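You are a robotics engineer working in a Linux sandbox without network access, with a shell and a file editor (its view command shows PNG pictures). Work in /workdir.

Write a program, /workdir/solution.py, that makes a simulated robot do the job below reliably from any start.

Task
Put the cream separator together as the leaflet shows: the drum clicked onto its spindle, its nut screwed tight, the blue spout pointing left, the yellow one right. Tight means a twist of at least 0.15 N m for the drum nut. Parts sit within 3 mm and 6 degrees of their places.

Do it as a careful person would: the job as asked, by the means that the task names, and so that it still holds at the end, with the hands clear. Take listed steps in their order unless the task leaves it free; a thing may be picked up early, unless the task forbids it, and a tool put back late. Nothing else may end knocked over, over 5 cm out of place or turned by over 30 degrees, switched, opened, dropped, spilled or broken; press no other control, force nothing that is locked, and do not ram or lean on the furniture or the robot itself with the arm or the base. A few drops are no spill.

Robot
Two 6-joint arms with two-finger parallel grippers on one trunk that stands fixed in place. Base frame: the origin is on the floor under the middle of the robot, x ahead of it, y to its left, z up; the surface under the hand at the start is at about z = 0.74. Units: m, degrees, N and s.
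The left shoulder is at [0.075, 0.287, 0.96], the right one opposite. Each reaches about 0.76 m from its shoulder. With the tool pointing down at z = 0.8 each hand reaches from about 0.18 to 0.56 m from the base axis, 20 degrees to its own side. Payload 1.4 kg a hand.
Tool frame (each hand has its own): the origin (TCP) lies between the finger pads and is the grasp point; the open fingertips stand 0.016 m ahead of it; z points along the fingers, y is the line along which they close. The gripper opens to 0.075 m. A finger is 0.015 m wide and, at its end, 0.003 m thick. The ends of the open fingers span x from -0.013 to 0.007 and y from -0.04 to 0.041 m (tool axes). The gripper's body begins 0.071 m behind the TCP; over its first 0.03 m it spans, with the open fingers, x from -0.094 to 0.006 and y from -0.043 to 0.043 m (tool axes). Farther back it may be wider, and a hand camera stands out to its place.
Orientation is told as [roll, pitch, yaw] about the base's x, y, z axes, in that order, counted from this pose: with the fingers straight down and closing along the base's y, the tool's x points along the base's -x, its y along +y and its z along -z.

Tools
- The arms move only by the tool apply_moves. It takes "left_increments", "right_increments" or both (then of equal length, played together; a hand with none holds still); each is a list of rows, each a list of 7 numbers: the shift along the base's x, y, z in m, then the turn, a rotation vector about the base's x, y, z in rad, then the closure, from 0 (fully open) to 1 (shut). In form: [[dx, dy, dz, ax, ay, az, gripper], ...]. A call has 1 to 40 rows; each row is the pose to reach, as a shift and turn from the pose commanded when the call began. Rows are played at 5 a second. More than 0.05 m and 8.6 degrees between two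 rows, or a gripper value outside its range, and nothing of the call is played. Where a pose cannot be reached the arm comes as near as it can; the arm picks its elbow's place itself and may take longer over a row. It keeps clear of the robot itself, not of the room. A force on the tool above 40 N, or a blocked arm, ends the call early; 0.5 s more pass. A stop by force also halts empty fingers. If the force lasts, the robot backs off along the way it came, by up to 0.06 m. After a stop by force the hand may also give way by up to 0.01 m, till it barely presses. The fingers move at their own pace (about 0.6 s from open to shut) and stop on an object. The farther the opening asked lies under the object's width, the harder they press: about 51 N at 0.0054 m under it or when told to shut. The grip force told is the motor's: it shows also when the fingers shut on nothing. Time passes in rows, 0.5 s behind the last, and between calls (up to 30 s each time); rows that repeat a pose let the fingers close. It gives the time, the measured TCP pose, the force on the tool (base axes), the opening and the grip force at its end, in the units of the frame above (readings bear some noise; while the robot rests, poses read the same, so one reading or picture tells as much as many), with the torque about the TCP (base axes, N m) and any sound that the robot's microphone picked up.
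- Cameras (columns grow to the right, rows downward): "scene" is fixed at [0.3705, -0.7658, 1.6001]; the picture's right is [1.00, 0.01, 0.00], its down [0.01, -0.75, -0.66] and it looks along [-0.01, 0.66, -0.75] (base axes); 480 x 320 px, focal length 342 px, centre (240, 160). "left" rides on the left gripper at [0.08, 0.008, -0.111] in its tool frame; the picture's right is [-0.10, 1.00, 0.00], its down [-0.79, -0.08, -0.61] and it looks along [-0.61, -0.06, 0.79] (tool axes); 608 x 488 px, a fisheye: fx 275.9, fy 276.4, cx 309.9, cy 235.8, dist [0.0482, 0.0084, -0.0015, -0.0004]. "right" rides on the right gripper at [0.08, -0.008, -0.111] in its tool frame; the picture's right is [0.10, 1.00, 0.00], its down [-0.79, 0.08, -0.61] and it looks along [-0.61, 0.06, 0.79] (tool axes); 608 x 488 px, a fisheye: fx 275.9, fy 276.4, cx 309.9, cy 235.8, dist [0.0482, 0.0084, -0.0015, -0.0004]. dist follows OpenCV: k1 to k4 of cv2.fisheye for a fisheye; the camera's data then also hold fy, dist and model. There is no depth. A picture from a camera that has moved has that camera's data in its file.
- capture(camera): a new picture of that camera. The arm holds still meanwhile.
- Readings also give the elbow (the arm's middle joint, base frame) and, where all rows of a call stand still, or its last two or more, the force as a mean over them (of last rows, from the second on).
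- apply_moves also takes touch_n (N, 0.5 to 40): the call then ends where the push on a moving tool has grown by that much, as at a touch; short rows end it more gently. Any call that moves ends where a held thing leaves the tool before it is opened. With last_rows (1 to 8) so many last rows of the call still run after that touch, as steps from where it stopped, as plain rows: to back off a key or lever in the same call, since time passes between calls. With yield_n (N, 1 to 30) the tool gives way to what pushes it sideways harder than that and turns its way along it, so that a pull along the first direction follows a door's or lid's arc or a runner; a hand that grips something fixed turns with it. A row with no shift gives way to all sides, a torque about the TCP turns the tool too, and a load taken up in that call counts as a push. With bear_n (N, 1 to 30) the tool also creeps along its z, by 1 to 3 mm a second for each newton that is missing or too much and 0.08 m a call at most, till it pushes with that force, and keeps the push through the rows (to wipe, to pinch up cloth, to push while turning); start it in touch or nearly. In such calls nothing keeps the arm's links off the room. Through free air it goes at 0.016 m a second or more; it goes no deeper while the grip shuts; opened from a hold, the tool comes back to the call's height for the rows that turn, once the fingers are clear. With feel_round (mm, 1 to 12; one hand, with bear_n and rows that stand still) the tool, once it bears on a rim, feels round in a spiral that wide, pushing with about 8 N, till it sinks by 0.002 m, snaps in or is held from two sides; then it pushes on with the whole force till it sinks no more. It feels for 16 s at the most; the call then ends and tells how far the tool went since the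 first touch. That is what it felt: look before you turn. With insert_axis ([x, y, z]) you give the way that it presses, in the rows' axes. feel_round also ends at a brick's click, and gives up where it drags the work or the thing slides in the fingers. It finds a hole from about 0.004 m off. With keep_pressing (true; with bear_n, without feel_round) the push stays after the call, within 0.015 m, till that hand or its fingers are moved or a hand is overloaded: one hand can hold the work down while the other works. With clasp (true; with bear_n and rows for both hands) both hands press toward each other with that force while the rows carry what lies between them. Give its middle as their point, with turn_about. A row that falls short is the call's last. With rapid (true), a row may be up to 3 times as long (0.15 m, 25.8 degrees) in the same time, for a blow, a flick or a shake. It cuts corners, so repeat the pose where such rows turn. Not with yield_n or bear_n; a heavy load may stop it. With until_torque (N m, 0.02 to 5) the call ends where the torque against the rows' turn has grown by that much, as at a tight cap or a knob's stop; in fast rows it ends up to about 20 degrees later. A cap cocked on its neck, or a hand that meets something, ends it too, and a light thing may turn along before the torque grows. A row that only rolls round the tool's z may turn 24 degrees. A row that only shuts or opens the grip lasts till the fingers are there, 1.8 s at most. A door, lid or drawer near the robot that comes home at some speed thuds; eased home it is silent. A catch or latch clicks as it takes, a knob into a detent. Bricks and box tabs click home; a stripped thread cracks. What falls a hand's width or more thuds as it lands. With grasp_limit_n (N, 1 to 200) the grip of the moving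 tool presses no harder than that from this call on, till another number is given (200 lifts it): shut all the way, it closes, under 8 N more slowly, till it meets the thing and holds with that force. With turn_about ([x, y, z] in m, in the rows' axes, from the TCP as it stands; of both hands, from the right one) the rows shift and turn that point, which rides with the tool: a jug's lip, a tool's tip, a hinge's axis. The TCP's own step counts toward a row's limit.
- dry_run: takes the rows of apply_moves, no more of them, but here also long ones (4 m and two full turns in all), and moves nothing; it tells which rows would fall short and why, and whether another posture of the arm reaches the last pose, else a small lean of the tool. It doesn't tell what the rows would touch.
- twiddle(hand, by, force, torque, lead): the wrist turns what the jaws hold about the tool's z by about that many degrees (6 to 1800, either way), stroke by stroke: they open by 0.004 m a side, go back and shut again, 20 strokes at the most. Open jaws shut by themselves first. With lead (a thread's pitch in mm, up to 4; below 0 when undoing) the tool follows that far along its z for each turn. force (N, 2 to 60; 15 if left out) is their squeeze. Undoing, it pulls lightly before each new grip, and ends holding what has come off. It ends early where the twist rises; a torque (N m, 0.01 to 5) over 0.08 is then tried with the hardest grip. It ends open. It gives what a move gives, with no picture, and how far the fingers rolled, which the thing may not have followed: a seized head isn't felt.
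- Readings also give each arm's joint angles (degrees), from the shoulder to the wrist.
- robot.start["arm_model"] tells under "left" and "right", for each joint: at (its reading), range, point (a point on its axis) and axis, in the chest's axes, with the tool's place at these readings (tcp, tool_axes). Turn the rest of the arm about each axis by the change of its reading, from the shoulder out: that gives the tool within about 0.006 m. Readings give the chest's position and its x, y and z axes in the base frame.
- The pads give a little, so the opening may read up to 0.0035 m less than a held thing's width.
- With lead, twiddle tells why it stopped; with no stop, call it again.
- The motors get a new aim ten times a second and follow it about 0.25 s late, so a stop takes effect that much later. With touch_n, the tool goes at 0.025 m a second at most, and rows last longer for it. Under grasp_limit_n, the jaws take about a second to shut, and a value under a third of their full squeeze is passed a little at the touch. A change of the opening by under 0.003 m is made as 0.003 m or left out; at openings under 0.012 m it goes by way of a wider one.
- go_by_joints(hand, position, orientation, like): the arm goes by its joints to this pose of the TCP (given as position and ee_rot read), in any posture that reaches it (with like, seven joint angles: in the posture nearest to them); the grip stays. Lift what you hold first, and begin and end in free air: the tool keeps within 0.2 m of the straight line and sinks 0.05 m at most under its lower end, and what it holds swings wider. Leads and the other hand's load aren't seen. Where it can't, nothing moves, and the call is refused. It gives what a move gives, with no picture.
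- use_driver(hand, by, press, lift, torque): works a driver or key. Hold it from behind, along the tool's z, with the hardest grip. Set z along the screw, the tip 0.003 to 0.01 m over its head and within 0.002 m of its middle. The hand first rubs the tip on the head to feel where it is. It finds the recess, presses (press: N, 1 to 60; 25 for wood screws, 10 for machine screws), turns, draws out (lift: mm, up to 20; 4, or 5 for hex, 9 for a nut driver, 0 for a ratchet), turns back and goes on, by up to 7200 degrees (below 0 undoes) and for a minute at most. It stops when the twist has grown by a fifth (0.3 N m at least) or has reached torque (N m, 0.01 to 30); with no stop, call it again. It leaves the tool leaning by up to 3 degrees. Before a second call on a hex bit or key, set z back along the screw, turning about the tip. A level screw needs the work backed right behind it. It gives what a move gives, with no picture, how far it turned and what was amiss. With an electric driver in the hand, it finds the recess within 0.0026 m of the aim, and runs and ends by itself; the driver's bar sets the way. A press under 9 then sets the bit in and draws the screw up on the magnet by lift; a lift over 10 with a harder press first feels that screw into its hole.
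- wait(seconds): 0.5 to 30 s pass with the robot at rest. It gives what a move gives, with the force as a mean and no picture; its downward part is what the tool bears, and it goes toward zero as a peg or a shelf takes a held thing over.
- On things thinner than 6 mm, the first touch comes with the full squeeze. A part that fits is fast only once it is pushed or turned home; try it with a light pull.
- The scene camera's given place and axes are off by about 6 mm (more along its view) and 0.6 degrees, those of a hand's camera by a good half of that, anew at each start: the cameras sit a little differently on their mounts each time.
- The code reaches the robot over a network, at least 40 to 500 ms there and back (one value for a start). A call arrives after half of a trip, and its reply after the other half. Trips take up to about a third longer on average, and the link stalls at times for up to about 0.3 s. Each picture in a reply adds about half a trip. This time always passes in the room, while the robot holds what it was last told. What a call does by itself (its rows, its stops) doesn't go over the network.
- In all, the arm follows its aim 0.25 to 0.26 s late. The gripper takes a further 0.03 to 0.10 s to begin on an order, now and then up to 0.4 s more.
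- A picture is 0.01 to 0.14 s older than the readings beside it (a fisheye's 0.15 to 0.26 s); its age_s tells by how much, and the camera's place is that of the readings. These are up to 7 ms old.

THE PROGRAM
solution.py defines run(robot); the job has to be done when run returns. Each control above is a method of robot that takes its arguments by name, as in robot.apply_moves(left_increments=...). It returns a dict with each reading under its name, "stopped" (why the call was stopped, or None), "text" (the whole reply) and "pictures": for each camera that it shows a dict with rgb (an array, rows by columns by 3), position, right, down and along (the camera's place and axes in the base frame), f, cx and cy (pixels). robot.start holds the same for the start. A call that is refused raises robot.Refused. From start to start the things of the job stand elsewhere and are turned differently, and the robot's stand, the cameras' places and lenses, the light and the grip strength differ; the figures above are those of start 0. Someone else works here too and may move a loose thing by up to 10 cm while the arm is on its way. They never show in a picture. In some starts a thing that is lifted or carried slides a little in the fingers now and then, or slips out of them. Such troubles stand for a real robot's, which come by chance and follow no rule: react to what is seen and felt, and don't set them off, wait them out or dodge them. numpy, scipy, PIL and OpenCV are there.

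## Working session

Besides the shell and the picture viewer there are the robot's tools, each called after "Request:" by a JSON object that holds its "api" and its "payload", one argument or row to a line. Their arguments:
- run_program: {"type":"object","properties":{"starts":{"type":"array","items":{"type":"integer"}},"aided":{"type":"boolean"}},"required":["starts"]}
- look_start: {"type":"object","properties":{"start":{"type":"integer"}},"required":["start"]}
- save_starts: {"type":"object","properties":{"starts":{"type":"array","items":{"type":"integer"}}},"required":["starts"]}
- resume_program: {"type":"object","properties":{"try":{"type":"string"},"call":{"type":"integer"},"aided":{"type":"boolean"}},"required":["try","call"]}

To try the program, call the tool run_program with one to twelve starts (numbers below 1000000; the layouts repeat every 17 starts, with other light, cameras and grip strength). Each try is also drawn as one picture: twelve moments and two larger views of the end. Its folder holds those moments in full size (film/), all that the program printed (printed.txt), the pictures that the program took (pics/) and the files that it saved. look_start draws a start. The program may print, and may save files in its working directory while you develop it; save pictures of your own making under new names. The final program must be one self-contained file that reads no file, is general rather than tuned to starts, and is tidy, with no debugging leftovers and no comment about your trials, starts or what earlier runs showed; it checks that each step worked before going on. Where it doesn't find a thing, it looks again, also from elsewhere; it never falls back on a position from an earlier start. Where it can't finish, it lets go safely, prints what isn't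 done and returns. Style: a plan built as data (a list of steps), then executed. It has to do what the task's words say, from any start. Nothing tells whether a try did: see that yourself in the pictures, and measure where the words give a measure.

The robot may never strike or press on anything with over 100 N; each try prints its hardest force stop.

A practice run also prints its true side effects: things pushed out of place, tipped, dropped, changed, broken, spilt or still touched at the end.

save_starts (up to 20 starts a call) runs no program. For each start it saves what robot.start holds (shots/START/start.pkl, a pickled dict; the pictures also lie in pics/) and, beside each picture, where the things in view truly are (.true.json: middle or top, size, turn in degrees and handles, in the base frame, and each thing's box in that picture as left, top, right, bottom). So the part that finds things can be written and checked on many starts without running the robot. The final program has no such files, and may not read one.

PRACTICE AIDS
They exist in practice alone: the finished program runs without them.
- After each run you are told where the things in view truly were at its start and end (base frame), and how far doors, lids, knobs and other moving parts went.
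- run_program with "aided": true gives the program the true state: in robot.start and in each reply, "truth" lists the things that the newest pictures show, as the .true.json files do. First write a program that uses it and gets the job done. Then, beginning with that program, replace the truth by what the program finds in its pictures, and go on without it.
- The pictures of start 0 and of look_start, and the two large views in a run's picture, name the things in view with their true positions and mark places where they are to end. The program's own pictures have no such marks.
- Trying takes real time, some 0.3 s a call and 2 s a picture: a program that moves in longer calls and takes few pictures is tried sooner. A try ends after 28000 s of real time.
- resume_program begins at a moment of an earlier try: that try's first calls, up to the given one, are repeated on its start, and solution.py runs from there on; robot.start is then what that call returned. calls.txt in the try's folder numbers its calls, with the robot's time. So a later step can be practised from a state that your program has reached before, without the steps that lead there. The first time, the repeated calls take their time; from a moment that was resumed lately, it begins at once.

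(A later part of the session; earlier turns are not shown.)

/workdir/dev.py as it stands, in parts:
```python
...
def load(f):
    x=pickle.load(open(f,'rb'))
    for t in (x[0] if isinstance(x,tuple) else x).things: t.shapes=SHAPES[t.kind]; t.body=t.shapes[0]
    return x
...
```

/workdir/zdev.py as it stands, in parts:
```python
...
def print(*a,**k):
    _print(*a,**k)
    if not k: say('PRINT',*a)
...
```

```bash
cd /workdir && sed -n 370,392p runs/054_start45/calls.txt | cut -c1-400; grep -h -B3 "CHECKPOINT 10 " runs/05[04]_*/trace.txt | grep wind | cut -c1-100; grep -l "out of reach" runs/0[45]*/trace.txt; cat zdev.py
```

```text
370 835.9 s apply_moves
371 837.1 s apply_moves
372 838.3 s apply_moves
373 839.6 s apply_moves
374 840.8 s apply_moves
375 842.2 s apply_moves
376 843.0 s go_by_joints
377 845.4 s apply_moves
378 848.1 s apply_moves
379 848.4 s dry_run
380 851.6 s apply_moves
381 851.7 s capture
382 854.5 s apply_moves
383 854.6 s capture
384 857.1 s apply_moves
385 858.7 s apply_moves
386 862.3 s apply_moves
387 864.2 s apply_moves
388 865.0 s go_by_joints
389 867.8 s apply_moves
390 870.5 s apply_moves
391 871.1 s dry_run
392 876.7 s apply_moves
[426 939]   wind -14 twist 0.30 T 0.23 
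[427 940]   wind -7 twist 0.34 T 0.2 
[366 827]   wind -14 twist 0.12 T 0.08 
[367 828]   wind -14 twist 0.47 T 0.47 
[405 893]   wind -14 twist 0.28 T 0.07 
[406 894]   wind -14 twist 0.30 T 0.04 
[393 909]   wind -14 twist 0.24 T 0.09 
[394 910]   wind -14 twist 0.31 T 0.07 
[455 1012]   wind -13 twist 0.22 T 0.26 
[456 1014]   wind -13 twist 0.40 T 0.47 
[412 938]   wind -14 twist 0.17 T 0.08 
[413 939]   wind -14 twist 0.32 T 0.26 
[401 922]   wind -14 twist 0.13 T 0.11 
[402 923]   wind -14 twist 0.36 T 0.32 
[434 934]   wind -13 twist 0.20 T 0.12 
[435 936]   wind -13 twist 0.39 T 0.49 
[394 903]   wind -14 twist 0.21 T 0.07 
[395 904]   wind -14 twist 0.38 T 0.31 
[426 917]   wind -13 twist 0.21 T 0.19 
[427 918]   wind -13 twist 0.40 T 0.43 
[420 1097]   wind -14 twist 0.26 T 0.11 
[421 1099]   wind -14 twist 0.30 T 0.03 
[362 816]   wind -14 twist 0.30 T 0.21 
[363 818]   wind -14 twist 0.49 T 0.43 
[383 853]   wind -14 twist 0.25 T 0.23 
[384 854]   wind -14 twist 0.34 T 0.31 
[406 929]   wind -14 twist 0.20 T 0.11 
[407 930]   wind -14 twist 0.35 T 0.22 
[413 1058]   wind -14 twist 0.49 T 0.52 
[367 811]   wind -14 twist 0.27 T 0.27 
[368 812]   wind -14 twist 0.34 T 0.27 
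runs/054_start45/trace.txt


# ================= dev only
import pickle,os,json,time,sys
np.set_printoptions(suppress=True,linewidth=200,precision=1)
class Spy:
    def __init__(s,r,n=0): s.r=r; s.start=r.start; s.Refused=r.Refused; s.n=n; s.t=0
    def __getattr__(s,name):
        f=getattr(s.r,name)
        def g(**kw):
            r=f(**kw); s.n+=1; s.t=r.get('t',s.t)
            if name not in('capture','dry_run'):
                x=' | '.join(l for l in r['text'].split('\n') if not l.startswith(('stops so far','t:','left_','right_','chest','left joints','right joints')))
                if x: say('NOTE',x[:400])
            if name=='dry_run' and 'short' in r['text']: say('DRY',r['text'][:300])
            return r
        return g
SPY=[None]; LOGF=open('trace.txt','w') if 'runs/' in os.getcwd() or 1 else None
def say(*a): print(f'[{SPY[0].n} {SPY[0].t:.0f}]',*a,file=LOGF,flush=True)
def rel(job,t):
    p=inverse(job.belief.one('base').pose)@job.belief.where(t); return f'{p[:3,3]*1000} tilt{p[:2,2]/DEG} yaw{heading(p[:,0])/DEG:.0f}'
def short(k): return k.split()[0][:4] if 'spout' in k or k.startswith('top') else k.split()[-1][:4]
def wrap_method(cls,name,before=None,after=None):
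    f=getattr(cls,name)
    def g(self,*a,**k):
        if before: before(self,*a,**k)
        r=f(self,*a,**k)
        if after: after(self,r,*a,**k)
        return r
    setattr(cls,name,g)
CUR={}
def after_pic(rig,p,hand): CUR['pic']=p
QS={}
wrap_method(Belief,'see',after=lambda B,q,p,t,*a: QS.__setitem__(t,q))
wrap_method(Job,'look',before=lambda *a: QS.clear())
_print=print
def print(*a,**k):
    _print(*a,**k)
    if not k: say('PRINT',*a)
def after_look(job,_,hand,*a):
    Q=QS
    p=CUR['pic']; B=job.belief; t=B.held(hand) or CUR.get('thing') or B.one('base')
    if t.pose is None: t=B.one('base')
    say('look',hand[0],' '.join(f'{short(k.kind)}{q:.2f}'.replace('0.','.') +'!'*k.missed for k,q in Q.items() if q is not None and (q<0.5 and not k.fitted or k is t or k.kind=='base')),' '.join(f'<{short(k.kind)}{q or 0:.2f}>' for k,q in Q.items() if k.fitted and k.kind!='base' and (q or 0)<0.5 and in_plain_view(B,p,k)),'|',short(t.kind),rel(job,t))
    E=np.vstack([B.visible_edges(p,x,B.where(x))[0] for x in B.known()])
    pickle.dump(dict(jpg=cv2.imencode('.png',np.ascontiguousarray(p.rgb[...,::-1]))[1],focal=p.focal,centre=p.centre,bend=p.bend,pose=p.pose,edges=E.astype(np.float32),target=carry(B.where(t),t.middle),half=t.body.reach*1.3+0.025,things=[(x.kind,B.where(x),x.holder) for x in B.known()],tool=B.tool(hand),width=job.rig.width(hand),hand=hand),open(f'look{SPY[0].n:04}.pkl','wb'))
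def after_move(rig,r,hand,postures,pace,free=True):
    t=rig.belief.held(hand)
    if t and JOB and norm(rig.belief.where(t)[:2,3]-rig.belief.one('base').pose[:2,3])<0.03 or not free: say('  move',pace*1000,'err',(tool_at(hand,rig.joints(hand))-tool_at(hand,np.array(postures[-1])))[:3,3]*1000,rel(JOB[0],t) if t else '','F',np.array(rig.reply.get(hand+'_mean force',rig.reply[hand+'_contact_force'])))
def before_take(job,thing,g):
    if not g: return
    CUR['thing']=thing; T=thing.pose@g.pose
    say('TAKE',thing.kind,g.hand,f'cost{g.cost:.1f} w{g.grip.width} tilt{np.arctan2(g.pose[2,0],-g.pose[2,2])/-DEG:.0f} h{g.pose[2,3]*1000:.0f}',T[:3,3]*1000,joints_for(g.hand,T)/DEG,'STAGE' if g.stage is not None else '')
JOB=[]
wrap_method(Job,'chart',before=lambda job,P: pickle.dump([(dict(rgb=p.rgb,f=p.focal[0],fy=p.focal[1],cx=p.centre[0]+.5,cy=p.centre[1]+.5,dist=p.bend[:4][::-1]),p.hand,{h:vars(r) for h,r in p.readings.items()}) for p in P],open('survey.pkl','wb')))
wrap_method(Job,'push',after=lambda job,r,t,part,f: say('  push',f,rel(job,t)))
wrap_method(Rig,'picture',after=after_pic); wrap_method(Job,'look',after=after_look); wrap_method(Rig,'move',after=after_move); wrap_method(Job,'approach',before=before_take)
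wrap_method(Rig,'set_opening',after=lambda rig,r,hand,o,force=200: say('  grip',f'{o*1000:.0f}->{rig.width(hand)*1000:.1f} {rig.reply[hand+"_grip_force"]}N') if o==0 else None)
def after_play(rig,r,hand,commands,**k):
    F=np.array(rig.reply[hand+'_contact_force'])
    if norm(F)>16: say('  FORCE',F)
wrap_method(Rig,'play',after=after_play)
SERVO=open('servo.txt','w')
def before_learn(sv,q,d,trail):
    if JOB:
        rig=JOB[0].rig; hand=[h for h in SIDE if rig.servos[h] is sv][0]; t=rig.belief.held(hand)
        print(hand,(t.kind if t else 'none').replace(' ','_'),*np.round(np.r_[rig.joints(hand)/DEG,d,trail/DEG,sv.trail(q,d)/DEG],2),file=SERVO,flush=True)
wrap_method(Servo,'learn',before=before_learn)
wrap_method(Rig,'rub',after=lambda rig,r,hand,*a,**k: say('  RUB',rel(JOB[0],rig.belief.held(hand))))
wrap_method(Rig,'wind',after=lambda rig,r,hand,tools: say('  wind',f'{difference(tools[-1],tools[0])[5]/DEG:.0f} twist {r:.2f} T',rig.reply[hand+'_ft_torque'][2],rig.sounds))
def truth_now(job,kind):
    if 'truth' not in SPY[0].start: return
    T=SPY[0].capture(camera='scene')['truth']
    say('TRUTH',[(t['name'],t['centre'],t['yaw'],t['tilt'],t['foot_top_z']) for t in T if t['name']==kind and t['centre'][2]>0.8])
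PERSIST=Job.persist
wrap_method(Job,'persist',after=lambda job,r,w,t,step,**k: truth_now(job,step.kind))
wrap_method(Job,'search',before=lambda job,t,*a: say('SEARCH',t.kind),after=lambda job,r,t,*a: say('  found',t.pose is not None and rel(job,t)))
wrap_method(Job,'guesses_round',after=lambda job,L,place,within,P,*a: say('  guesses',within,len(P),' ; '.join(f'{g.merit:.2f} {g.pose[:3,3]*1000} {g.pose[:2,2]/DEG}' for g in L[:4])))
class Pk(pickle.Pickler):
    def persistent_id(s,o):
        if isinstance(o,Spy): return 'robot'
        if o is SPY[0].Refused: return 'robot'
        if isinstance(o,Turned): return ('shape',ALLSH().index(o))
    def reducer_override(s,o):
        if isinstance(o,type) and globals().get(o.__name__) is o and o.__module__==__name__: return (eval,(o.__name__,))
        return NotImplemented
def ALLSH(): return [x for v in SHAPES.values() for x in v if x is not NOZZLE_TIP]+[PEG,COLLAR,HOLDER,COLUMN,TRUNK,NOZZLE_TIP]
class Un(pickle.Unpickler):
    def persistent_load(s,i): return SPY[0] if i=='robot' else ALLSH()[i[1]]
    def find_class(s,m,n):
        if n=='eval': return lambda x: globals()[x]
        return super().find_class(m,n)
def checkpoint(job,i):
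    with open(f'state{i:02}.pkl','wb') as f: Pk(f).dump((job,i,SPY[0].n,SPY[0].t))
    say('CHECKPOINT',i,'call',SPY[0].n)
def off(job,t):
    b=job.belief.one('base').pose[:2,3]; b=np.round((b-[0.005,0.03])/0.05)*0.05+[0.005,0.03]
    c=np.array(t['centre'][:2])-b-('spout' in t['name'])*0.039*np.array([np.cos(t['yaw']*DEG),np.sin(t['yaw']*DEG)])
    return [int(round(x*1000)) for x in c]
def truth_all(job):
    if 'truth' in SPY[0].start: say('END',[(short(t['name']),*off(job,t),int(t['yaw']),t['tilt'],t['foot_top_z'][0]) for t in SPY[0].capture(camera='scene')['truth'] if t['name'] in SHAPES])
def fixup(job):
    if not hasattr(job.belief,'scenery'): job.belief.scenery=job.room.fixtures[3:]+[(Slab(job.room.board[1],0.011),frame([*job.room.board[0][:2,3],TABLE],job.room.board[0][:3,:3]))]
    for t in job.belief.things: t.shapes=SHAPES[t.kind]
    job.troubles=(Trouble,SPY[0].Refused,ValueError)
    if not hasattr(job,'shunned'):
        job.shunned={h:[] for h in SIDE}; job.hand='left'; job.belief.one('base').fitted=True
        for t in job.belief.things: t.missed=t.faint=False
def run(robot):
    if MAXTRIES: PERSIST.__defaults__=(MAXTRIES,)
    SPY[0]=spy=Spy(robot)
    if RESUME: job,first,spy.n,spy.t=Un(open('/workdir/runs/'+RESUME,'rb')).load(); JOB.append(job); fixup(job)
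    else:
        job=Job(spy); JOB.append(job); job.survey(); first=0
        say('survey',job.belief.one('base').pose[:3,3]*1000,[t.kind for t in job.belief.things if t.pose is None])
    try:
        if 'before' in globals(): first=before(job)
        for i in range(first,LAST):
            checkpoint(job,i); getattr(job,PLAN[i][0])(PLAN[i][1])
        checkpoint(job,LAST)
        if 'extra' in globals(): extra(job)
    except job.troubles as e: print('TROUBLE',e)
    if LAST==len(PLAN): job.withdraw(); truth_all(job)
```

```bash
cd /workdir && for f in runs/05[04]_*/trace.txt runs/048_*/trace.txt; do echo "== $f"; grep -B16 "CHECKPOINT 10 " $f | grep wind | awk '{printf "%s:%s/%s ", $4,$6,$8}'; echo; grep -B3 "CHECKPOINT 10 " $f | grep TRUTH | cut -c1-150; done; ls runs/054_start45; cat runs/054_start45/printed.txt | head -30
```

```text
== runs/050_start34/trace.txt
-14:0.14/0.08 -14:0.26/0.08 -7:0.26/0.05 -14:0.26/0.07 -14:0.21/0.07 -14:0.16/0.09 -14:0.15/0.06 -14:0.14/0.09 -14:0.16/0.11 -14:0.16/0.1 -14:0.19/0.08 -14:0.30/0.23 -7:0.34/0.2 
[430 944] TRUTH [('drum nut', [0.405, 0.08, 0.91], -133.0, 0, [0.903, 0.916])]
== runs/050_start36/trace.txt
-180:0.17/0.07 -180:0.22/0.06 -14:0.14/0.08 -14:0.13/0.06 -14:0.16/0.09 -14:0.16/0.09 -14:0.17/0.1 -14:0.17/0.07 -14:0.14/0.08 -14:0.12/0.08 -14:0.47/0.47 
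[370 832] TRUTH [('drum nut', [0.355, 0.03, 0.91], -146.0, 0, [0.903, 0.916])]
== runs/050_start38/trace.txt
-150:0.28/0.08 -14:0.24/0.12 -14:0.21/0.08 -14:0.16/0.09 -14:0.13/0.06 -14:0.13/0.04 -14:0.12/0.05 -14:0.16/0.05 -14:0.12/0.11 -14:0.19/0.1 -14:0.28/0.07 -14:0.30/0.04 
[409 898] TRUTH [('drum nut', [0.405, 0.03, 0.91], -135.0, 0, [0.903, 0.916])]
== runs/050_start41/trace.txt
-150:0.29/0.08 -150:0.28/0.08 -150:0.29/0.07 -150:0.32/0.06 -14:0.24/0.09 -14:0.31/0.07 
[397 914] TRUTH [('drum nut', [0.355, 0.08, 0.91], 27.0, 0, [0.904, 0.917])]
== runs/050_start42/trace.txt
-13:0.14/0.09 -13:0.16/0.09 -13:0.13/0.14 -13:0.18/0.08 -13:0.17/0.12 -13:0.29/0.09 -13:0.18/0.07 -13:0.21/0.08 -13:0.19/0.1 -13:0.18/0.08 -13:0.16/0.1 -13:0.22/0.26 -13:0.40/0.47 
[459 1018] TRUTH [('drum nut', [0.505, -0.02, 0.91], 53.0, 0, [0.903, 0.916])]
== runs/050_start43/trace.txt
-165:0.16/0.07 -165:0.20/0.08 -14:0.16/0.1 -14:0.14/0.02 -14:0.15/0.07 -14:0.16/0.06 -14:0.17/0.03 -14:0.17/0.07 -14:0.16/0.09 -14:0.17/0.08 -14:0.32/0.26 
[416 943] TRUTH [('drum nut', [0.355, -0.02, 0.91], -174.0, 0, [0.903, 0.916])]
== runs/050_start44/trace.txt
-180:0.09/0.03 -180:0.14/0.06 -14:0.11/0.09 -14:0.13/0.03 -14:0.13/0.07 -14:0.11/0.06 -14:0.11/0.08 -14:0.15/0.03 -14:0.13/0.11 -14:0.36/0.32 
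[405 927] TRUTH [('drum nut', [0.355, 0.03, 0.91], -164.0, 0, [0.903, 0.916])]
== runs/050_start46/trace.txt

== runs/050_start47/trace.txt
-13:0.12/0.07 -13:0.12/0.1 -13:0.14/0.07 -13:0.16/0.11 -13:0.16/0.1 -13:0.22/0.11 -7:0.17/0.07 -13:0.19/0.07 -13:0.13/0.07 -13:0.17/0.09 -13:0.18/0.11 -13:0.20/0.12 -13:0.39/0.49 
[438 939] TRUTH [('drum nut', [0.405, 0.13, 0.91], -21.0, 0, [0.903, 0.916])]
== runs/050_start48/trace.txt
-160:0.11/0.07 -160:0.18/0.1 -160:0.15/0.02 -160:0.17/0.07 -14:0.21/0.07 -14:0.38/0.31 
[398 908] TRUTH [('drum nut', [0.355, 0.03, 0.91], 119.0, 0, [0.903, 0.916])]
== runs/054_start35/trace.txt
-13:0.13/0.09 -13:0.15/0.13 -13:0.16/0.08 -13:0.15/0.1 -13:0.14/0.1 -7:0.16/0.14 -13:0.18/0.08 -13:0.17/0.14 -13:0.21/0.1 -13:0.16/0.09 -13:0.18/0.12 -13:0.21/0.19 -13:0.40/0.43 
[430 922] TRUTH [('drum nut', [0.455, 0.08, 0.91], -133.0, 0, [0.903, 0.916])]
== runs/054_start37/trace.txt
-150:0.29/0.11 -14:0.22/0.07 -14:0.17/0.13 -14:0.10/0.11 -14:0.11/0.1 -14:0.14/0.13 -14:0.11/0.1 -14:0.16/0.11 -14:0.18/0.08 -14:0.21/0.1 -14:0.26/0.11 -14:0.30/0.03 
[424 1103] TRUTH [('drum nut', [0.405, 0.03, 0.91], -104.0, 0, [0.903, 0.916])]
== runs/054_start39/trace.txt
-180:0.11/0.05 -180:0.12/0.02 -14:0.16/0.09 -14:0.15/0.03 -14:0.13/0.11 -14:0.15/0.08 -14:0.15/0.07 -14:0.14/0.08 -14:0.30/0.21 -14:0.49/0.43 
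[366 822] TRUTH [('drum nut', [0.405, -0.02, 0.91], 104.0, 0, [0.903, 0.916])]
== runs/054_start40/trace.txt
-165:0.16/0.06 -165:0.16/0.08 -14:0.18/0.1 -14:0.17/0.08 -14:0.16/0.09 -14:0.17/0.12 -14:0.15/0.11 -14:0.17/0.11 -14:0.16/0.06 -14:0.25/0.23 -14:0.34/0.31 
[387 858] TRUTH [('drum nut', [0.405, 0.03, 0.91], 0.0, 0, [0.903, 0.916])]
== runs/054_start43/trace.txt
-165:0.18/0.09 -165:0.22/0.06 -14:0.16/0.07 -14:0.14/0.03 -14:0.15/0.08 -14:0.11/0.08 -14:0.17/0.07 -14:0.19/0.09 -14:0.19/0.12 -14:0.20/0.11 -14:0.35/0.22 
[410 934] TRUTH [('drum nut', [0.355, -0.02, 0.91], -172.0, 0, [0.903, 0.916])]
== runs/054_start45/trace.txt

== runs/054_start46/trace.txt
-150:0.28/0.08 -150:0.29/0.04 -150:0.21/0.03 -150:0.24/0.12 -14:0.49/0.52 
[416 1062] TRUTH [('drum nut', [0.355, 0.08, 0.91], 164.0, 0, [0.903, 0.916])]
== runs/054_start47/trace.txt
-180:0.10/0.07 -180:0.17/0.07 -14:0.19/0.07 -14:0.18/0.05 -14:0.16/0.1 -14:0.18/0.05 -14:0.14/0.09 -14:0.16/0.09 -14:0.27/0.27 -14:0.34/0.27 
[371 816] TRUTH [('drum nut', [0.405, 0.13, 0.91], -42.0, 0, [0.903, 0.916])]
== runs/048_start17/trace.txt
-14:0.16/0.05 -14:0.19/0.1 -7:0.29/0.09 -14:0.21/0.14 -14:0.10/0.08 -14:0.16/0.13 -14:0.12/0.08 -14:0.16/0.14 -14:0.21/0.11 -14:0.20/0.15 -14:0.19/0.13 -14:0.28/0.14 -7:0.31/0.15 
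[454 1041] TRUTH [('drum nut', [0.405, 0.08, 0.91], -124.0, 0, [0.903, 0.916])]
== runs/048_start18/trace.txt
-13:0.14/0.11 -13:0.16/0.03 -13:0.13/0.08 -13:0.12/0.12 -13:0.16/0.09 -13:0.13/0.11 -7:0.20/0.11 -13:0.11/0.08 -13:0.20/0.09 -13:0.17/0.09 -13:0.27/0.31 -13:0.25/0.37 -13:0.36/0.46 
[451 964] TRUTH [('drum nut', [0.455, 0.08, 0.91], -113.0, 0, [0.903, 0.916])]
== runs/048_start20/trace.txt
-150:0.25/0.06 -14:0.27/0.06 -14:0.21/0.07 -14:0.14/0.06 -14:0.15/0.06 -14:0.18/0.1 -14:0.18/0.08 -14:0.17/0.13 -14:0.19/0.08 -14:0.21/0.09 -14:0.27/0.07 -14:0.30/0.09 
[420 912] TRUTH [('drum nut', [0.405, 0.03, 0.91], -74.0, 0, [0.903, 0.916])]
== runs/048_start22/trace.txt
-180:0.11/0.07 -180:0.17/0.08 -14:0.16/0.06 -14:0.07/0.08 -14:0.13/0.11 -14:0.13/0.08 -14:0.15/0.06 -14:0.14/0.1 -14:0.26/0.2 -14:0.56/0.5 
[388 890] TRUTH [('drum nut', [0.405, -0.02, 0.91], 102.0, 0, [0.903, 0.916])]
== runs/048_start23/trace.txt
-14:0.15/0.05 -14:0.15/0.05 -14:0.13/0.08 -14:0.15/0.09 -14:0.15/0.06 -14:0.13/0.06 -14:0.20/0.08 -14:0.16/0.07 -14:0.16/0.09 -14:0.13/0.09 -14:0.16/0.08 -14:0.25/0.2 -14:0.34/0.32 
[399 830] TRUTH [('drum nut', [0.405, 0.03, 0.91], 0.0, 0, [0.903, 0.916])]
== runs/048_start28/trace.txt
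-180:0.13/0.07 -180:0.15/0.1 -14:0.15/0.06 -14:0.16/0.07 -14:0.13/0.06 -14:0.14/0.08 -14:0.18/0.09 -14:0.17/0.06 -14:0.38/0.37 
[372 870] TRUTH [('drum nut', [0.355, -0.02, 0.91], -124.0, 0, [0.903, 0.916])]
== runs/048_start32/trace.txt
-14:0.19/0.08 -14:0.19/0.08 -14:0.21/0.05 -14:0.18/0.09 -14:0.19/0.06 -14:0.26/0.09 -7:0.20/0.06 -14:0.16/0.11 -14:0.15/0.09 -14:0.16/0.08 -14:0.29/0.31 -14:0.25/0.19 -14:0.52/0.52 
[429 993] TRUTH [('drum nut', [0.405, 0.03, 0.91], 166.0, 0, [0.903, 0.916])]
== runs/048_start33/trace.txt
-13:0.09/0.07 -7:0.19/0.1 -13:0.18/0.09 -13:0.16/0.07 -13:0.12/0.1 -13:0.15/0.1 -13:0.11/0.13 -13:0.14/0.09 -13:0.19/0.11 -7:0.20/0.16 -13:0.38/0.45 
[461 1018] TRUTH [('drum nut', [0.405, 0.13, 0.91], 140.0, 0, [0.903, 0.916])]
calls.txt
film
film.png
look0045.pkl
look0047.pkl
look0053.pkl
look0056.pkl
look0063.pkl
look0070.pkl
look0072.pkl
look0082.pkl
look0084.pkl
look0088.pkl
look0091.pkl
look0093.pkl
look0102.pkl
look0107.pkl
look0109.pkl
look0113.pkl
look0116.pkl
look0118.pkl
look0127.pkl
look0132.pkl
look0134.pkl
look0138.pkl
look0141.pkl
look0143.pkl
look0152.pkl
look0157.pkl
look0159.pkl
look0165.pkl
look0168.pkl
look0170.pkl
look0182.pkl
look0187.pkl
look0189.pkl
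look0193.pkl
look0196.pkl
look0198.pkl
look0207.pkl
look0212.pkl
look0214.pkl
look0218.pkl
look0221.pkl
look0223.pkl
look0234.pkl
look0239.pkl
look0241.pkl
look0245.pkl
look0248.pkl
look0250.pkl
look0260.pkl
look0265.pkl
look0267.pkl
look0273.pkl
look0276.pkl
look0278.pkl
look0286.pkl
look0291.pkl
look0293.pkl
look0297.pkl
look0300.pkl
look0310.pkl
look0315.pkl
look0320.pkl
look0325.pkl
look0330.pkl
look0335.pkl
look0340.pkl
look0345.pkl
look0350.pkl
look0355.pkl
look0360.pkl
look0365.pkl
look0381.pkl
look0383.pkl
look0393.pkl
look0395.pkl
look0405.pkl
look0407.pkl
look0417.pkl
look0419.pkl
look0431.pkl
look0433.pkl
look0443.pkl
look0445.pkl
look0455.pkl
look0457.pkl
pics
printed.txt
servo.txt
solution.py
state00.pkl
state01.pkl
state02.pkl
state03.pkl
state04.pkl
state05.pkl
state06.pkl
state07.pkl
state08.pkl
state09.pkl
survey.pkl
trace.txt
drum nut: the right arm was stopped: out of reach
drum nut: the right arm was stopped: out of reach
drum nut: the right arm was stopped: out of reach
drum nut: the right arm was stopped: out of reach
drum nut: the right arm was stopped: out of reach
drum nut: the right arm was stopped: out of reach
drum nut: the right arm was stopped: out of reach
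drum nut: the right arm was stopped: out of reach
TROUBLE the drum nut failed 8 times
```

```bash
cd /workdir && grep -E "TRUTH|END" runs/054_start45/trace.txt | cut -c1-900 | tail -4;  grep -E "TRUTH" runs/054_start45/trace.txt | head -1; grep wind runs/054_start45/trace.txt | tail -9; python3 - <<'E'
import pickle
s=pickle.load(open('/workdir/shots/0/start.pkl','rb'))
print([k for k in s]); 
E
ls shots/0/pics; python3 -c "
import json;d=json.load(open('/workdir/shots/0/pics/000_scene.true.json'));print([x for x in (d if isinstance(d,list) else d['things']) if 'nut' in x['name']])"
```

```text
[235 480] TRUTH [('cone disc', [0.354, -0.019, 0.856], -59.0, 0, [0.847, 0.865]), ('cone disc', [0.355, -0.02, 0.866], -30.0, 0, [0.857, 0.875]), ('cone disc', [0.354, -0.02, 0.859], -30.0, 0, [0.85, 0.868]), ('cone disc', [0.355, -0.02, 0.863], -59.0, 0, [0.854, 0.872]), ('cone disc', [0.355, -0.02, 0.87], -50.0, 0, [0.861, 0.879]), ('cone disc', [0.355, -0.02, 0.873], 30.0, 0, [0.864, 0.882])]
[261 524] TRUTH [('top disc', [0.355, -0.02, 0.883], -49.0, 0, [0.868, 0.898])]
[287 566] TRUTH [('drum hood', [0.355, -0.02, 0.874], 108.0, 0, [0.845, 0.903])]
[466 1021] END [('disc', -1, 0, -59, 0, 0.847), ('disc', 0, 0, -30, 0, 0.858), ('disc', -1, 0, -30, 0, 0.851), ('disc', 0, 0, -59, 0, 0.854), ('disc', 0, 0, -50, 0, 0.861), ('disc', 0, 0, 29, 0, 0.865), ('top', 0, 0, -50, 0, 0.868), ('hood', 0, 0, 108, 0, 0.845), ('skim', -120, 232, 97, 0, 0.74), ('crea', 31, 174, 98, 0, 0.74), ('cham', -54, 501, 27, 0, 0.74), ('floa', -121, 49, -92, 0, 0.74), ('tank', 267, 251, 123, 0, 0.74), ('stop', 130, -396, -90, 0, 0.752), ('bott', 0, 0, 77, 0, 0.829), ('nut', 0, 0, -152, 0, 0.903)]
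[78 205] TRUTH [('drum bottom', [0.355, -0.02, 0.873], 77.0, 0, [0.829, 0.917])]
[373 840]   wind -14 twist 0.30 T 0.3 
[374 841]   wind -14 twist 0.49 T 0.4 
[386 862]   wind -90 twist 0.56 T 0.47 
[398 887]   wind -90 twist 0.45 T 0.5 
[410 911]   wind -90 twist 0.44 T 0.44 
[424 938]   wind -90 twist 0.45 T 0.44 
[436 962]   wind -90 twist 0.43 T 0.46 
[448 986]   wind -90 twist 0.44 T 0.38 
[460 1010]   wind -90 twist 0.43 T 0.45 
['stopped', 'text', 't', 'left_position', 'left_ee_rot', 'left_contact_force', 'left_ft_torque', 'left_width', 'left_grip_force', 'left_joint angles', 'left_elbow', 'right_position', 'right_ee_rot', 'right_contact_force', 'right_ft_torque', 'right_width', 'right_grip_force', 'right_joint angles', 'right_elbow', 'chest position', 'chest axes', 'pictures', 'arm_model']
000_left.json
000_left.png
000_left.true.json
000_right.json
000_right.png
000_right.true.json
000_scene.json
000_scene.png
000_scene.true.json
[{'name': 'drum nut', 'centre': [0.512, -0.134, 0.746], 'size': [0.03, 0.03, 0.013], 'yaw': -156.0, 'tilt': 0, 'foot_top_z': [0.74, 0.753], 'box': [286, 180, 297, 191]}]
```

```bash
cd /workdir && cat x_nut.py; cat mk.py; cat ed.py; cat rep.py
```

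```text
def before(job):
    for kind,ds in (('drum nut',([0,0,0],[-0.09,0.04,0],[-0.24,0.17,0])),('milk float',([0.06,-0.07,0],)),('tank stopper',([0.06,0.07,0],)),('drum hood',([-0.06,0.07,0],))):
      t=job.belief.one(kind); keep=t.pose
      for d in ds:
        t.pose=shifted(keep,d); job.search(t)
        if t.pose is not None: say('FOUND',kind,t.pose[:3,3]*1000,t.pose[:3,2]/DEG,(t.pose-keep)[:3,3]*1000)
        else: t.pose=keep
    return 5
import sys,glob
a=dict(x.split('=',1) for x in sys.argv[1:])
src=''.join(open(f).read() for f in sorted(glob.glob('/workdir/src/[a-y]_*.py')))
if 'final' not in a:
    src+=open('/workdir/zdev.py').read()+f"\nRESUME={a.get('resume')!r}\nMAXTRIES={a.get('tries',0)}\nLAST={a.get('last','len(PLAN)')}\n"
    if 'extra' in a: src+=open(a['extra']).read()
compile(src,'solution.py','exec'); open('/workdir/solution.py','w').write(src)
def sub(f,a,b,n=1):
    f='/workdir/'+f; s=open(f).read(); assert s.count(a)>=1,(f,a); assert n==0 or s.count(a)==n,(f,a,s.count(a)); open(f,'w').write(s.replace(a,b))
def between(f,a,b,new):
    f='/workdir/'+f; s=open(f).read(); assert s.count(a)==1,(f,a,s.count(a)); i=s.index(a); j=s.index(b,i) if b else len(s); open(f,'w').write(s[:i]+new+s[j:])
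A,B_,C,D,E_,F,G,H,I=['src/'+x+'.py' for x in 'a_geometry b_shapes c_picture d_belief e_room f_finding g_rig h_planning i_job'.split()]
import sys,glob,re
for a in sys.argv[1:]:
    for d in sorted(glob.glob(f'/workdir/runs/{a}_*')):
        print('==',d.split('/')[-1]); L=open(d+'/trace.txt').read().split('\n')
        for l in L:
            if re.search('PRINT|SEARCH|found|NOTE|FORCE|RUB|END|DRY|survey|STAGE',l): print(l[:260])
        print(' '.join(m[1]+':'+m[2] for l in L if (m:=re.search(r'TAKE \S+ (\S{2})\S* \S+ cost(\S+)',l))), '| last',L[-2][:14])
```

```bash
cd /workdir && awk '/CHECKPOINT 14 /,0' runs/054_start47/trace.txt | cut -c1-200
```

```text
[375 816] CHECKPOINT 14 call 375
[375 816] TAKE skim spout left cost0.3 w3.2 tilt10 h46 [266.3 439.1 785.5] [-32.7  13.3 138.4  18.8  87.  -19. ] 
[379 831] look l base.69 skim.14!  | skim [-120.   258.1    0. ] tilt[ 0.1 -0.4] yaw74
[379 831] PRINT skim spout: the skim spout is not where it was
[380 834] SEARCH skim spout
[384 841] look l base.71  | base [0. 0. 0.] tilt[-0.  0.] yaw0
[388 848] look l base.71  | base [0. 0. 0.] tilt[-0.  0.] yaw0
[392 854] look l   | base [0. 0. 0.] tilt[-0.  0.] yaw0
[392 854]   guesses 0.15 3 0.72 [278.9 321.6 740. ] [0. 0.] ; 0.58 [278.2 321.4 740. ] [0. 0.]
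[392 854]   found [-125.6  190.7    0.4] tilt[ 0.1 -0.2] yaw73
[392 854] TAKE skim spout left cost0.3 w3.2 tilt20 h45 [315.  360.7 785.2] [-16.3  12.1 140.   18.7  72.3 -62. ] 
[396 866] look l base.71 skim.79  | skim [-125.4  190.7    0.5] tilt[ 0.1 -0.2] yaw73
[398 869] look l base.74 skim.75  | skim [-125.5  190.7    0.5] tilt[ 0.1 -0.1] yaw73
[400 873]   grip 0->2.1 52.8N
[402 876] look l skim.67  | skim [-126.  189.   41.] tilt[1.5 1.3] yaw74
[404 881]   move 35.0 err [ 0.7  0.2 -1.8] [  0.1   0.  187.4] tilt[ 0.  -0.1] yaw90 F [ 0.8  0.1 -0.8]
[405 881] look l base.64 skim.64  | skim [  0.6   0.2 187.2] tilt[-0.  0.] yaw90
[406 885]   move 12.0 err [ 0.5  0.5 -0.8] [  0.5   0.2 107.2] tilt[0.  0.1] yaw90 F [ 1.3 -0.3 -1.6]
[407 885] look l base.64 skim.66  | skim [ -0.1  -0.2 107.3] tilt[0.1 0. ] yaw90
[408 887]   move 4.0 err [-1.4 -0.4 -0.1] [  0.5  -1.2 107.6] tilt[-0.2  0.2] yaw90 F [-1.7  0.7 -0.8]
[409 888]   move 4.0 err [-0.6 -0.8 -0. ] [  1.5  -1.7 107.7] tilt[-0.3  0.2] yaw90 F [ 1.1 -0.3 -0.8]
[410 890]   move 4.0 err [ 0.6 -0.6  0.2] [  3.1  -1.3 108. ] tilt[-0.6  0.2] yaw90 F [ 1.6 -1.5  0.1]
[411 892]   move 4.0 err [-0.2 -0.1 -0.5] [-1.7  0.3 92.3] tilt[ 1.8 -0.5] yaw90 F [ 0.1 -0.2 -0.8]
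[412 894]   move 4.0 err [-0.6 -0.2  0.2] [-1.  -0.2 92.7] tilt[ 1.6 -0.5] yaw90 F [ 1.   0.  -0.4]
[413 896]   move 4.0 err [ 0.9 -0.8  3.1] [-1.9 -0.4 88.8] tilt[ 2.1 -0.7] yaw90 F [ 0.5 -0.2  0.6]
[414 898]   move 12.0 err [ 0.3 -0.5  1. ] [ 0.2 -0.5 87.3] tilt[0.1 0. ] yaw90 F [1.7 0.4 0.8]
[417 903] look l base.59 skim.74  | skim [ 0.1  0.1 87.2] tilt[-0.  -0.1] yaw90
[418 903] TRUTH [('skim spout', [0.405, 0.169, 0.852], 90.0, 0, [0.827, 0.877])]
[418 903] CHECKPOINT 15 call 418
[418 903] TAKE cream spout left cost0.6 w3.2 tilt10 h46 [545.9 346.  786.1] [ -7.   58.1  61.2  62.1 100.   99.4] 
[422 913] look l crea.86  | crea [ 89.  206.2   0.7] tilt[-0.1 -0.2] yaw96
[424 916] look l crea.85  | crea [ 89.  206.2   0.6] tilt[-0.1 -0.2] yaw96
[427 921]   grip 0->2.1 52.6N
[429 924] look l crea.88  | crea [ 92.2 206.1  42.2] tilt[0.2 0.1] yaw96
[432 934]   move 35.0 err [-1.7  0.2 -0. ] [ -1.9   0.2 188.8] tilt[0.3 0.2] yaw-90 F [-1.   0.4 -1.5]
[433 934] look l base.54 crea.77  | crea [ -2.1   0.3 188.7] tilt[0.6 0.1] yaw-90
[434 938]   move 12.0 err [-0.1  0.7 -0.1] [ -0.3   1.1 144.5] tilt[ 0.2 -0.2] yaw-90 F [-0.5  0.  -0.2]
[435 938] look l base.58 crea.82  | crea [ -0.6   1.4 144.1] tilt[ 0.3 -0.3] yaw-89
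[436 940]   move 4.0 err [-0.3  0.7  0.2] [  0.9   0.2 144.5] tilt[ 0.1 -0. ] yaw-89 F [ 0.3 -0.2  0.2]
[437 941]   move 4.0 err [ 1.2  0.1 -0.3] [  2.9  -0.6 144.4] tilt[-0.2  0.3] yaw-89 F [-1.2  0.9 -1. ]
[438 942]   move 4.0 err [-0.5  0.3  0.3] [  0.7  -0.7 144.5] tilt[0.1 0.2] yaw-89 F [-1.7  1.2 -2. ]
[439 945]   move 4.0 err [0.3 0.  2.3] [ -1.2   1.1 132.4] tilt[ 1.7 -0.8] yaw-89 F [-1.9  0.1 -1.3]
[440 947]   move 12.0 err [-0.2 -0.2  1.2] [ -0.2  -0.5 131.6] tilt[-0.1  0. ] yaw-90 F [ 1.  -0.2  0.5]
[443 951] look l base.54 crea.82  | crea [  0.2   0.5 131.2] tilt[ 0.1 -0.3] yaw-90
[444 951] TRUTH [('cream spout', [0.405, 0.091, 0.896], -90.0, 0, [0.871, 0.921])]
[444 951] CHECKPOINT 16 call 444
[444 951] TAKE skim spout left cost0.2 w17 tilt15 h27 [404.4 239.8 854.7] [  9.9  21.5 106.8  49.1  75.3 -79.9] 
[448 957] look l base.65 skim.79  | skim [ 0.3  0.3 87.4] tilt[-0.  -0.1] yaw90
[449 957] look l base.67 skim.79  | skim [ 0.5  0.3 87.2] tilt[-0.  0.] yaw90
[450 957] TRUTH [('skim spout', [0.405, 0.169, 0.852], 90.0, 0, [0.827, 0.877])]
[450 957] CHECKPOINT 17 call 450
[450 957] TAKE cream spout left cost0.1 w17 tilt15 h27 [404.8  28.4 898.2] [ 38.1  36.3  74.2  60.1  78.2 -50.6] 
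[454 964] look l crea.86  | crea [  0.1   0.4 131.4] tilt[0.2 0. ] yaw-90
[455 964] look l crea.86  | crea [ -0.1   0.3 131.1] tilt[0.7 0.2] yaw-90
[456 964] TRUTH [('cream spout', [0.405, 0.091, 0.896], -90.0, 0, [0.871, 0.921])]
[456 964] CHECKPOINT 18 call 456
[456 964] TAKE float chamber left cost1.3 w3 tilt40 h29 [675.6 324.9 769.4] [ -4.1  65.5  58.6  16.4  80.3 -12.5] 
[460 972] look l cham.73  | cham [283.5 247.2   0.9] tilt[-0.5 -0.5] yaw-2
[462 976] look l cham.59  | cham [283.6 247.1   0.8] tilt[-0.5 -0.5] yaw-2
[466 983]   grip 0->3.1 52.4N
[468 986] look l cham.63  | cham [279.  246.2  37. ] tilt[ 1.  -1.9] yaw-2
[470 992]   move 35.0 err [-0.3 -2.7 -0.4] [ -0.8  -3.7 196.7] tilt[0.5 0.5] yaw-20 F [ 0.8 -0.1 -1.9]
[471 992] look l base.66 cham.55  | cham [ -1.5  -3.6 197.3] tilt[0.6 1. ] yaw-20
[472 995]   move 12.0 err [-0.6 -0.1  1.6] [ -0.2  -0.1 190.2] tilt[-0.1  0.1] yaw-20 F [ 0.6  0.  -1.6]
[473 995] look l base.65 cham.57  | cham [ -0.6  -0.4 189.9] tilt[0.1 0.1] yaw-20
[474 996]   move 4.0 err [-0.1  1.3 -0.2] [  0.2   1.1 190.4] tilt[-0.1 -0. ] yaw-20 F [ 1.3 -0.3 -0.8]
[475 998]   move 4.0 err [-0.3 -0.2  0.1] [  0.1  -1.2 190.9] tilt[-0.2  0.2] yaw-20 F [ 0.1 -0.9 -1.6]
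[476 1000]   move 4.0 err [ 0.1 -0.6  3.1] [ -0.7  -0.8 177. ] tilt[ 1.7 -1.1] yaw-21 F [ 0.   0.6 -1. ]
[477 1002]   move 12.0 err [ 0.9 -1.2  2.1] [  1.   -1.3 176.4] tilt[-0.3  0.2] yaw-20 F [ 1.  -0.4 -0.3]
[480 1006] look l base.75 cham.67  | cham [  0.8   0.1 175. ] tilt[0.1 0. ] yaw-20
[481 1006] TRUTH [('float chamber', [0.407, 0.129, 0.933], 12.0, 0, [0.915, 0.951])]
[481 1006] CHECKPOINT 19 call 481
[481 1006] TAKE milk float left cost1.1 w56 tilt-10 h23 [274.6 134.1 762.7] [ 49.2  31.7 121.8  33.3  97.2 -49.3] 
[485 1017] look l base.52 floa.63  | floa [-129.6    4.1   -0.2] tilt[0.5 0. ] yaw1
[487 1021] look l base.57 floa.76  | floa [-129.6    4.1   -0.2] tilt[0.5 0. ] yaw1
[491 1028]   grip 0->55.1 52.3N
[493 1030] look l base.56 floa.75  | floa [-128.6    3.3   40.5] tilt[-0.4 -0.2] yaw1
[496 1041]   move 35.0 err [ 0.1  0.6 -1.5] [  1.2   1.7 221.7] tilt[-0.1 -0.5] yaw-170 F [ 0.   0.7 -1. ]
[497 1041] look l base.46 floa.79  | floa [  0.9   2.3 220.6] tilt[-0.5 -0.7] yaw-170
[498 1044]   move 12.0 err [-0.6  0.  -1.2] [  0.7  -0.4 195.7] tilt[ 0.3 -0. ] yaw-170 F [ 0.2  0.7 -0.7]
[499 1044] look l base.56 floa.79  | floa [  0.5  -0.2 196.1] tilt[ 0.1 -0.2] yaw-170
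[500 1046]   move 4.0 err [-1.2  0.2 -0.1] [  0.5  -0.3 196.2] tilt[ 0.1 -0.4] yaw-170 F [-2.5  1.1 -2.1]
[501 1047]   move 4.0 err [-1.1  0.2 -0.1] [  0.8  -0.1 196.1] tilt[-0.  -0.5] yaw-170 F [-1.4  1.1 -2.1]
[502 1049]   move 4.0 err [-0.7  0.1 -0. ] [  1.1  -0.3 196.2] tilt[-0.1 -0.5] yaw-170 F [-0.7 -0.6 -1.5]
[503 1051]   move 4.0 err [0.2 0.4 2.8] [  0.8   0.6 184.8] tilt[ 1.6 -1. ] yaw-170 F [-1.3  1.1 -1.3]
[506 1055] look l base.55 floa.69  | floa [  0.7  -0.7 184.5] tilt[0.5 0.9] yaw-170
[507 1055] TRUTH [('milk float', [0.406, 0.13, 0.932], 71.0, 0, [0.924, 0.941])]
[507 1055] CHECKPOINT 20 call 507
[507 1055] TAKE milk tank left cost1.2 w3.5 tilt40 h90 [632.7 103.2 829.8] [ 16.2  58.7  57.2  26.4  75.  -18.6] 
[511 1065] look l tank.71  | tank [282.2  36.8  -0.3] tilt[-0.1 -0. ] yaw0
[513 1068] look l tank.73  | tank [282.1  36.6  -0.3] tilt[-0.1 -0. ] yaw0
[515 1072]   grip 0->4.7 51.7N
[517 1075] look l tank.77  | tank [274.5  37.3  32.5] tilt[ 1.8 -0.7] yaw0
[519 1080]   move 35.0 err [-1.5 -2.4 -1.3] [ -3.5  -3.4 226. ] tilt[1.  0.6] yaw-0 F [ 1.  -1.1 -2.1]
[520 1080] look l tank.79  | tank [ -3.4  -3.4 225.8] tilt[1.  0.6] yaw-0
[521 1083]   move 12.0 err [-1.5 -0.3  0.5] [ -2.2  -0.6 218.8] tilt[0.4 0.5] yaw-0 F [ 0.2 -1.1 -3.1]
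[522 1083] look l tank.79  | tank [ -2.4  -1.3 218.7] tilt[0.4 0.5] yaw-0
[523 1085]   move 4.0 err [-1.6 -1.  -0.3] [ -2.   -2.  219.3] tilt[0.3 0.5] yaw-0 F [ 0.4  0.8 -2.8]
[524 1087]   move 4.0 err [-0.5 -0.8  0.2] [ -0.3  -1.  220.4] tilt[-0.1  0.4] yaw0 F [ 1.1  0.1 -3.3]
[525 1088]   move 4.0 err [-0.4 -0.7  0.2] [ -0.3  -1.2 220.5] tilt[-0.1  0.4] yaw0 F [ 0.1  0.9 -2.4]
[526 1090]   move 4.0 err [-0.1  0.8  2. ] [  0.2   0.2 206.6] tilt[ 1.6 -1. ] yaw0 F [-1.   0.7 -3.3]
[529 1094] look l tank.70  | tank [ -0.1   0.1 205.1] tilt[ 0.  -0.1] yaw0
[530 1094] TRUTH [('milk tank', [0.405, 0.129, 0.995], -104.0, 0, [0.945, 1.045])]
[530 1094] CHECKPOINT 21 call 530
[530 1094] TAKE tank stopper right cost0.9 w21.2 tilt50 h111 [ 537.2 -273.7  863.1] [  4.   22.6 118.4 -10.9  93.    2.6] 
[536 1109] look r stop.79  | stop [ 140.4 -403.7   11.5] tilt[-0.  -0.1] yaw0
[538 1112] look r stop.76  | stop [ 140.6 -403.7   11.5] tilt[ 0.  -0.1] yaw0
[540 1116]   grip 0->20.3 52.2N
[542 1118] look r stop.81  | stop [ 138.9 -403.6   55. ] tilt[-0.3 -0.1] yaw-1
[545 1128]   move 35.0 err [-0.8  0.5 -2.6] [ -1.1   0.2 241.4] tilt[0.1 0.3] yaw50 F [-1.5 -2.5 -3.4]
[546 1128] look r stop.88  | stop [ -1.4   0.9 241.5] tilt[0.5 0.7] yaw51
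[547 1130]   move 4.0 err [ 0.1 -0.   0.1] [  0.3  -0.3 241.7] tilt[0.2 0.8] yaw50 F [-2.4 -3.5 -4. ]
[548 1133]   move 4.0 err [0.1 0.1 0.4] [  1.   -0.3 224.2] tilt[1.4 2.3] yaw50 F [0.7 1.8 0.7]
[549 1135]   move 12.0 err [-0.5 -1.  11.5] [  1.4   0.1 224.1] tilt[-1.  -0.6] yaw50 F [-2.5 -1.2  0.4]
[550 1138]   push 15 [  0.2  -1.9 214.6] tilt[0.2 0.7] yaw50
[551 1138] look r stop.83  | stop [  0.2  -0.9 214.6] tilt[0.2 0.8] yaw50
[552 1140]   move 4.0 err [-1.2 -0.2  1.4] [ -1.3  -1.1 214.8] tilt[-0.1  0.3] yaw50 F [1.1 0.4 1.7]
[555 1144] TRUTH [('tank stopper', [0.403, 0.127, 1.015], -25.0, 1, [0.954, 1.077])]
[555 1144] CHECKPOINT 22 call 555
[555 1144] TAKE skim spout left cost0.5 w17 tilt-45 h26 [404.7 241.3 853.1] [-14.6  37.2 105.7  51.6  46.9  69.7] 
[561 1159] look l base.62 skim.68  | skim [ 0.4  0.2 87.4] tilt[ 0.4 -0.2] yaw90
[562 1159] look l base.66 skim.76  | skim [ 0.5  0.9 87.3] tilt[-0.  -1.1] yaw90
[563 1159] TRUTH [('skim spout', [0.405, 0.169, 0.852], 90.0, 0, [0.827, 0.877])]
[563 1159] CHECKPOINT 23 call 563
[563 1159] TAKE cream spout right cost0.5 w17 tilt60 h23 [404.4  17.1 894.9] [ 29.6  24.7 109.1   6.   41.3 -41.6] 
[569 1174] look r base.55 crea.73  | crea [  0.3  -0.9 131.5] tilt[0.  0.2] yaw-90
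[570 1174] look r base.56 crea.82  | crea [  0.1  -0.6 130.9] tilt[0.1 0.3] yaw-90
[571 1174] TRUTH [('cream spout', [0.405, 0.09, 0.896], -90.0, 0, [0.871, 0.921])]
[571 1174] CHECKPOINT 24 call 571
[574 1182] END [('skim', 0, 0, 90, 0, 0.827), ('crea', 0, -1, -90, 0, 0.871), ('cham', -1, -2, 12, 0, 0.915), ('tank', -2, -3, -104, 0, 0.945), ('stop', -2, -3, -25, 1, 0.954)]
```

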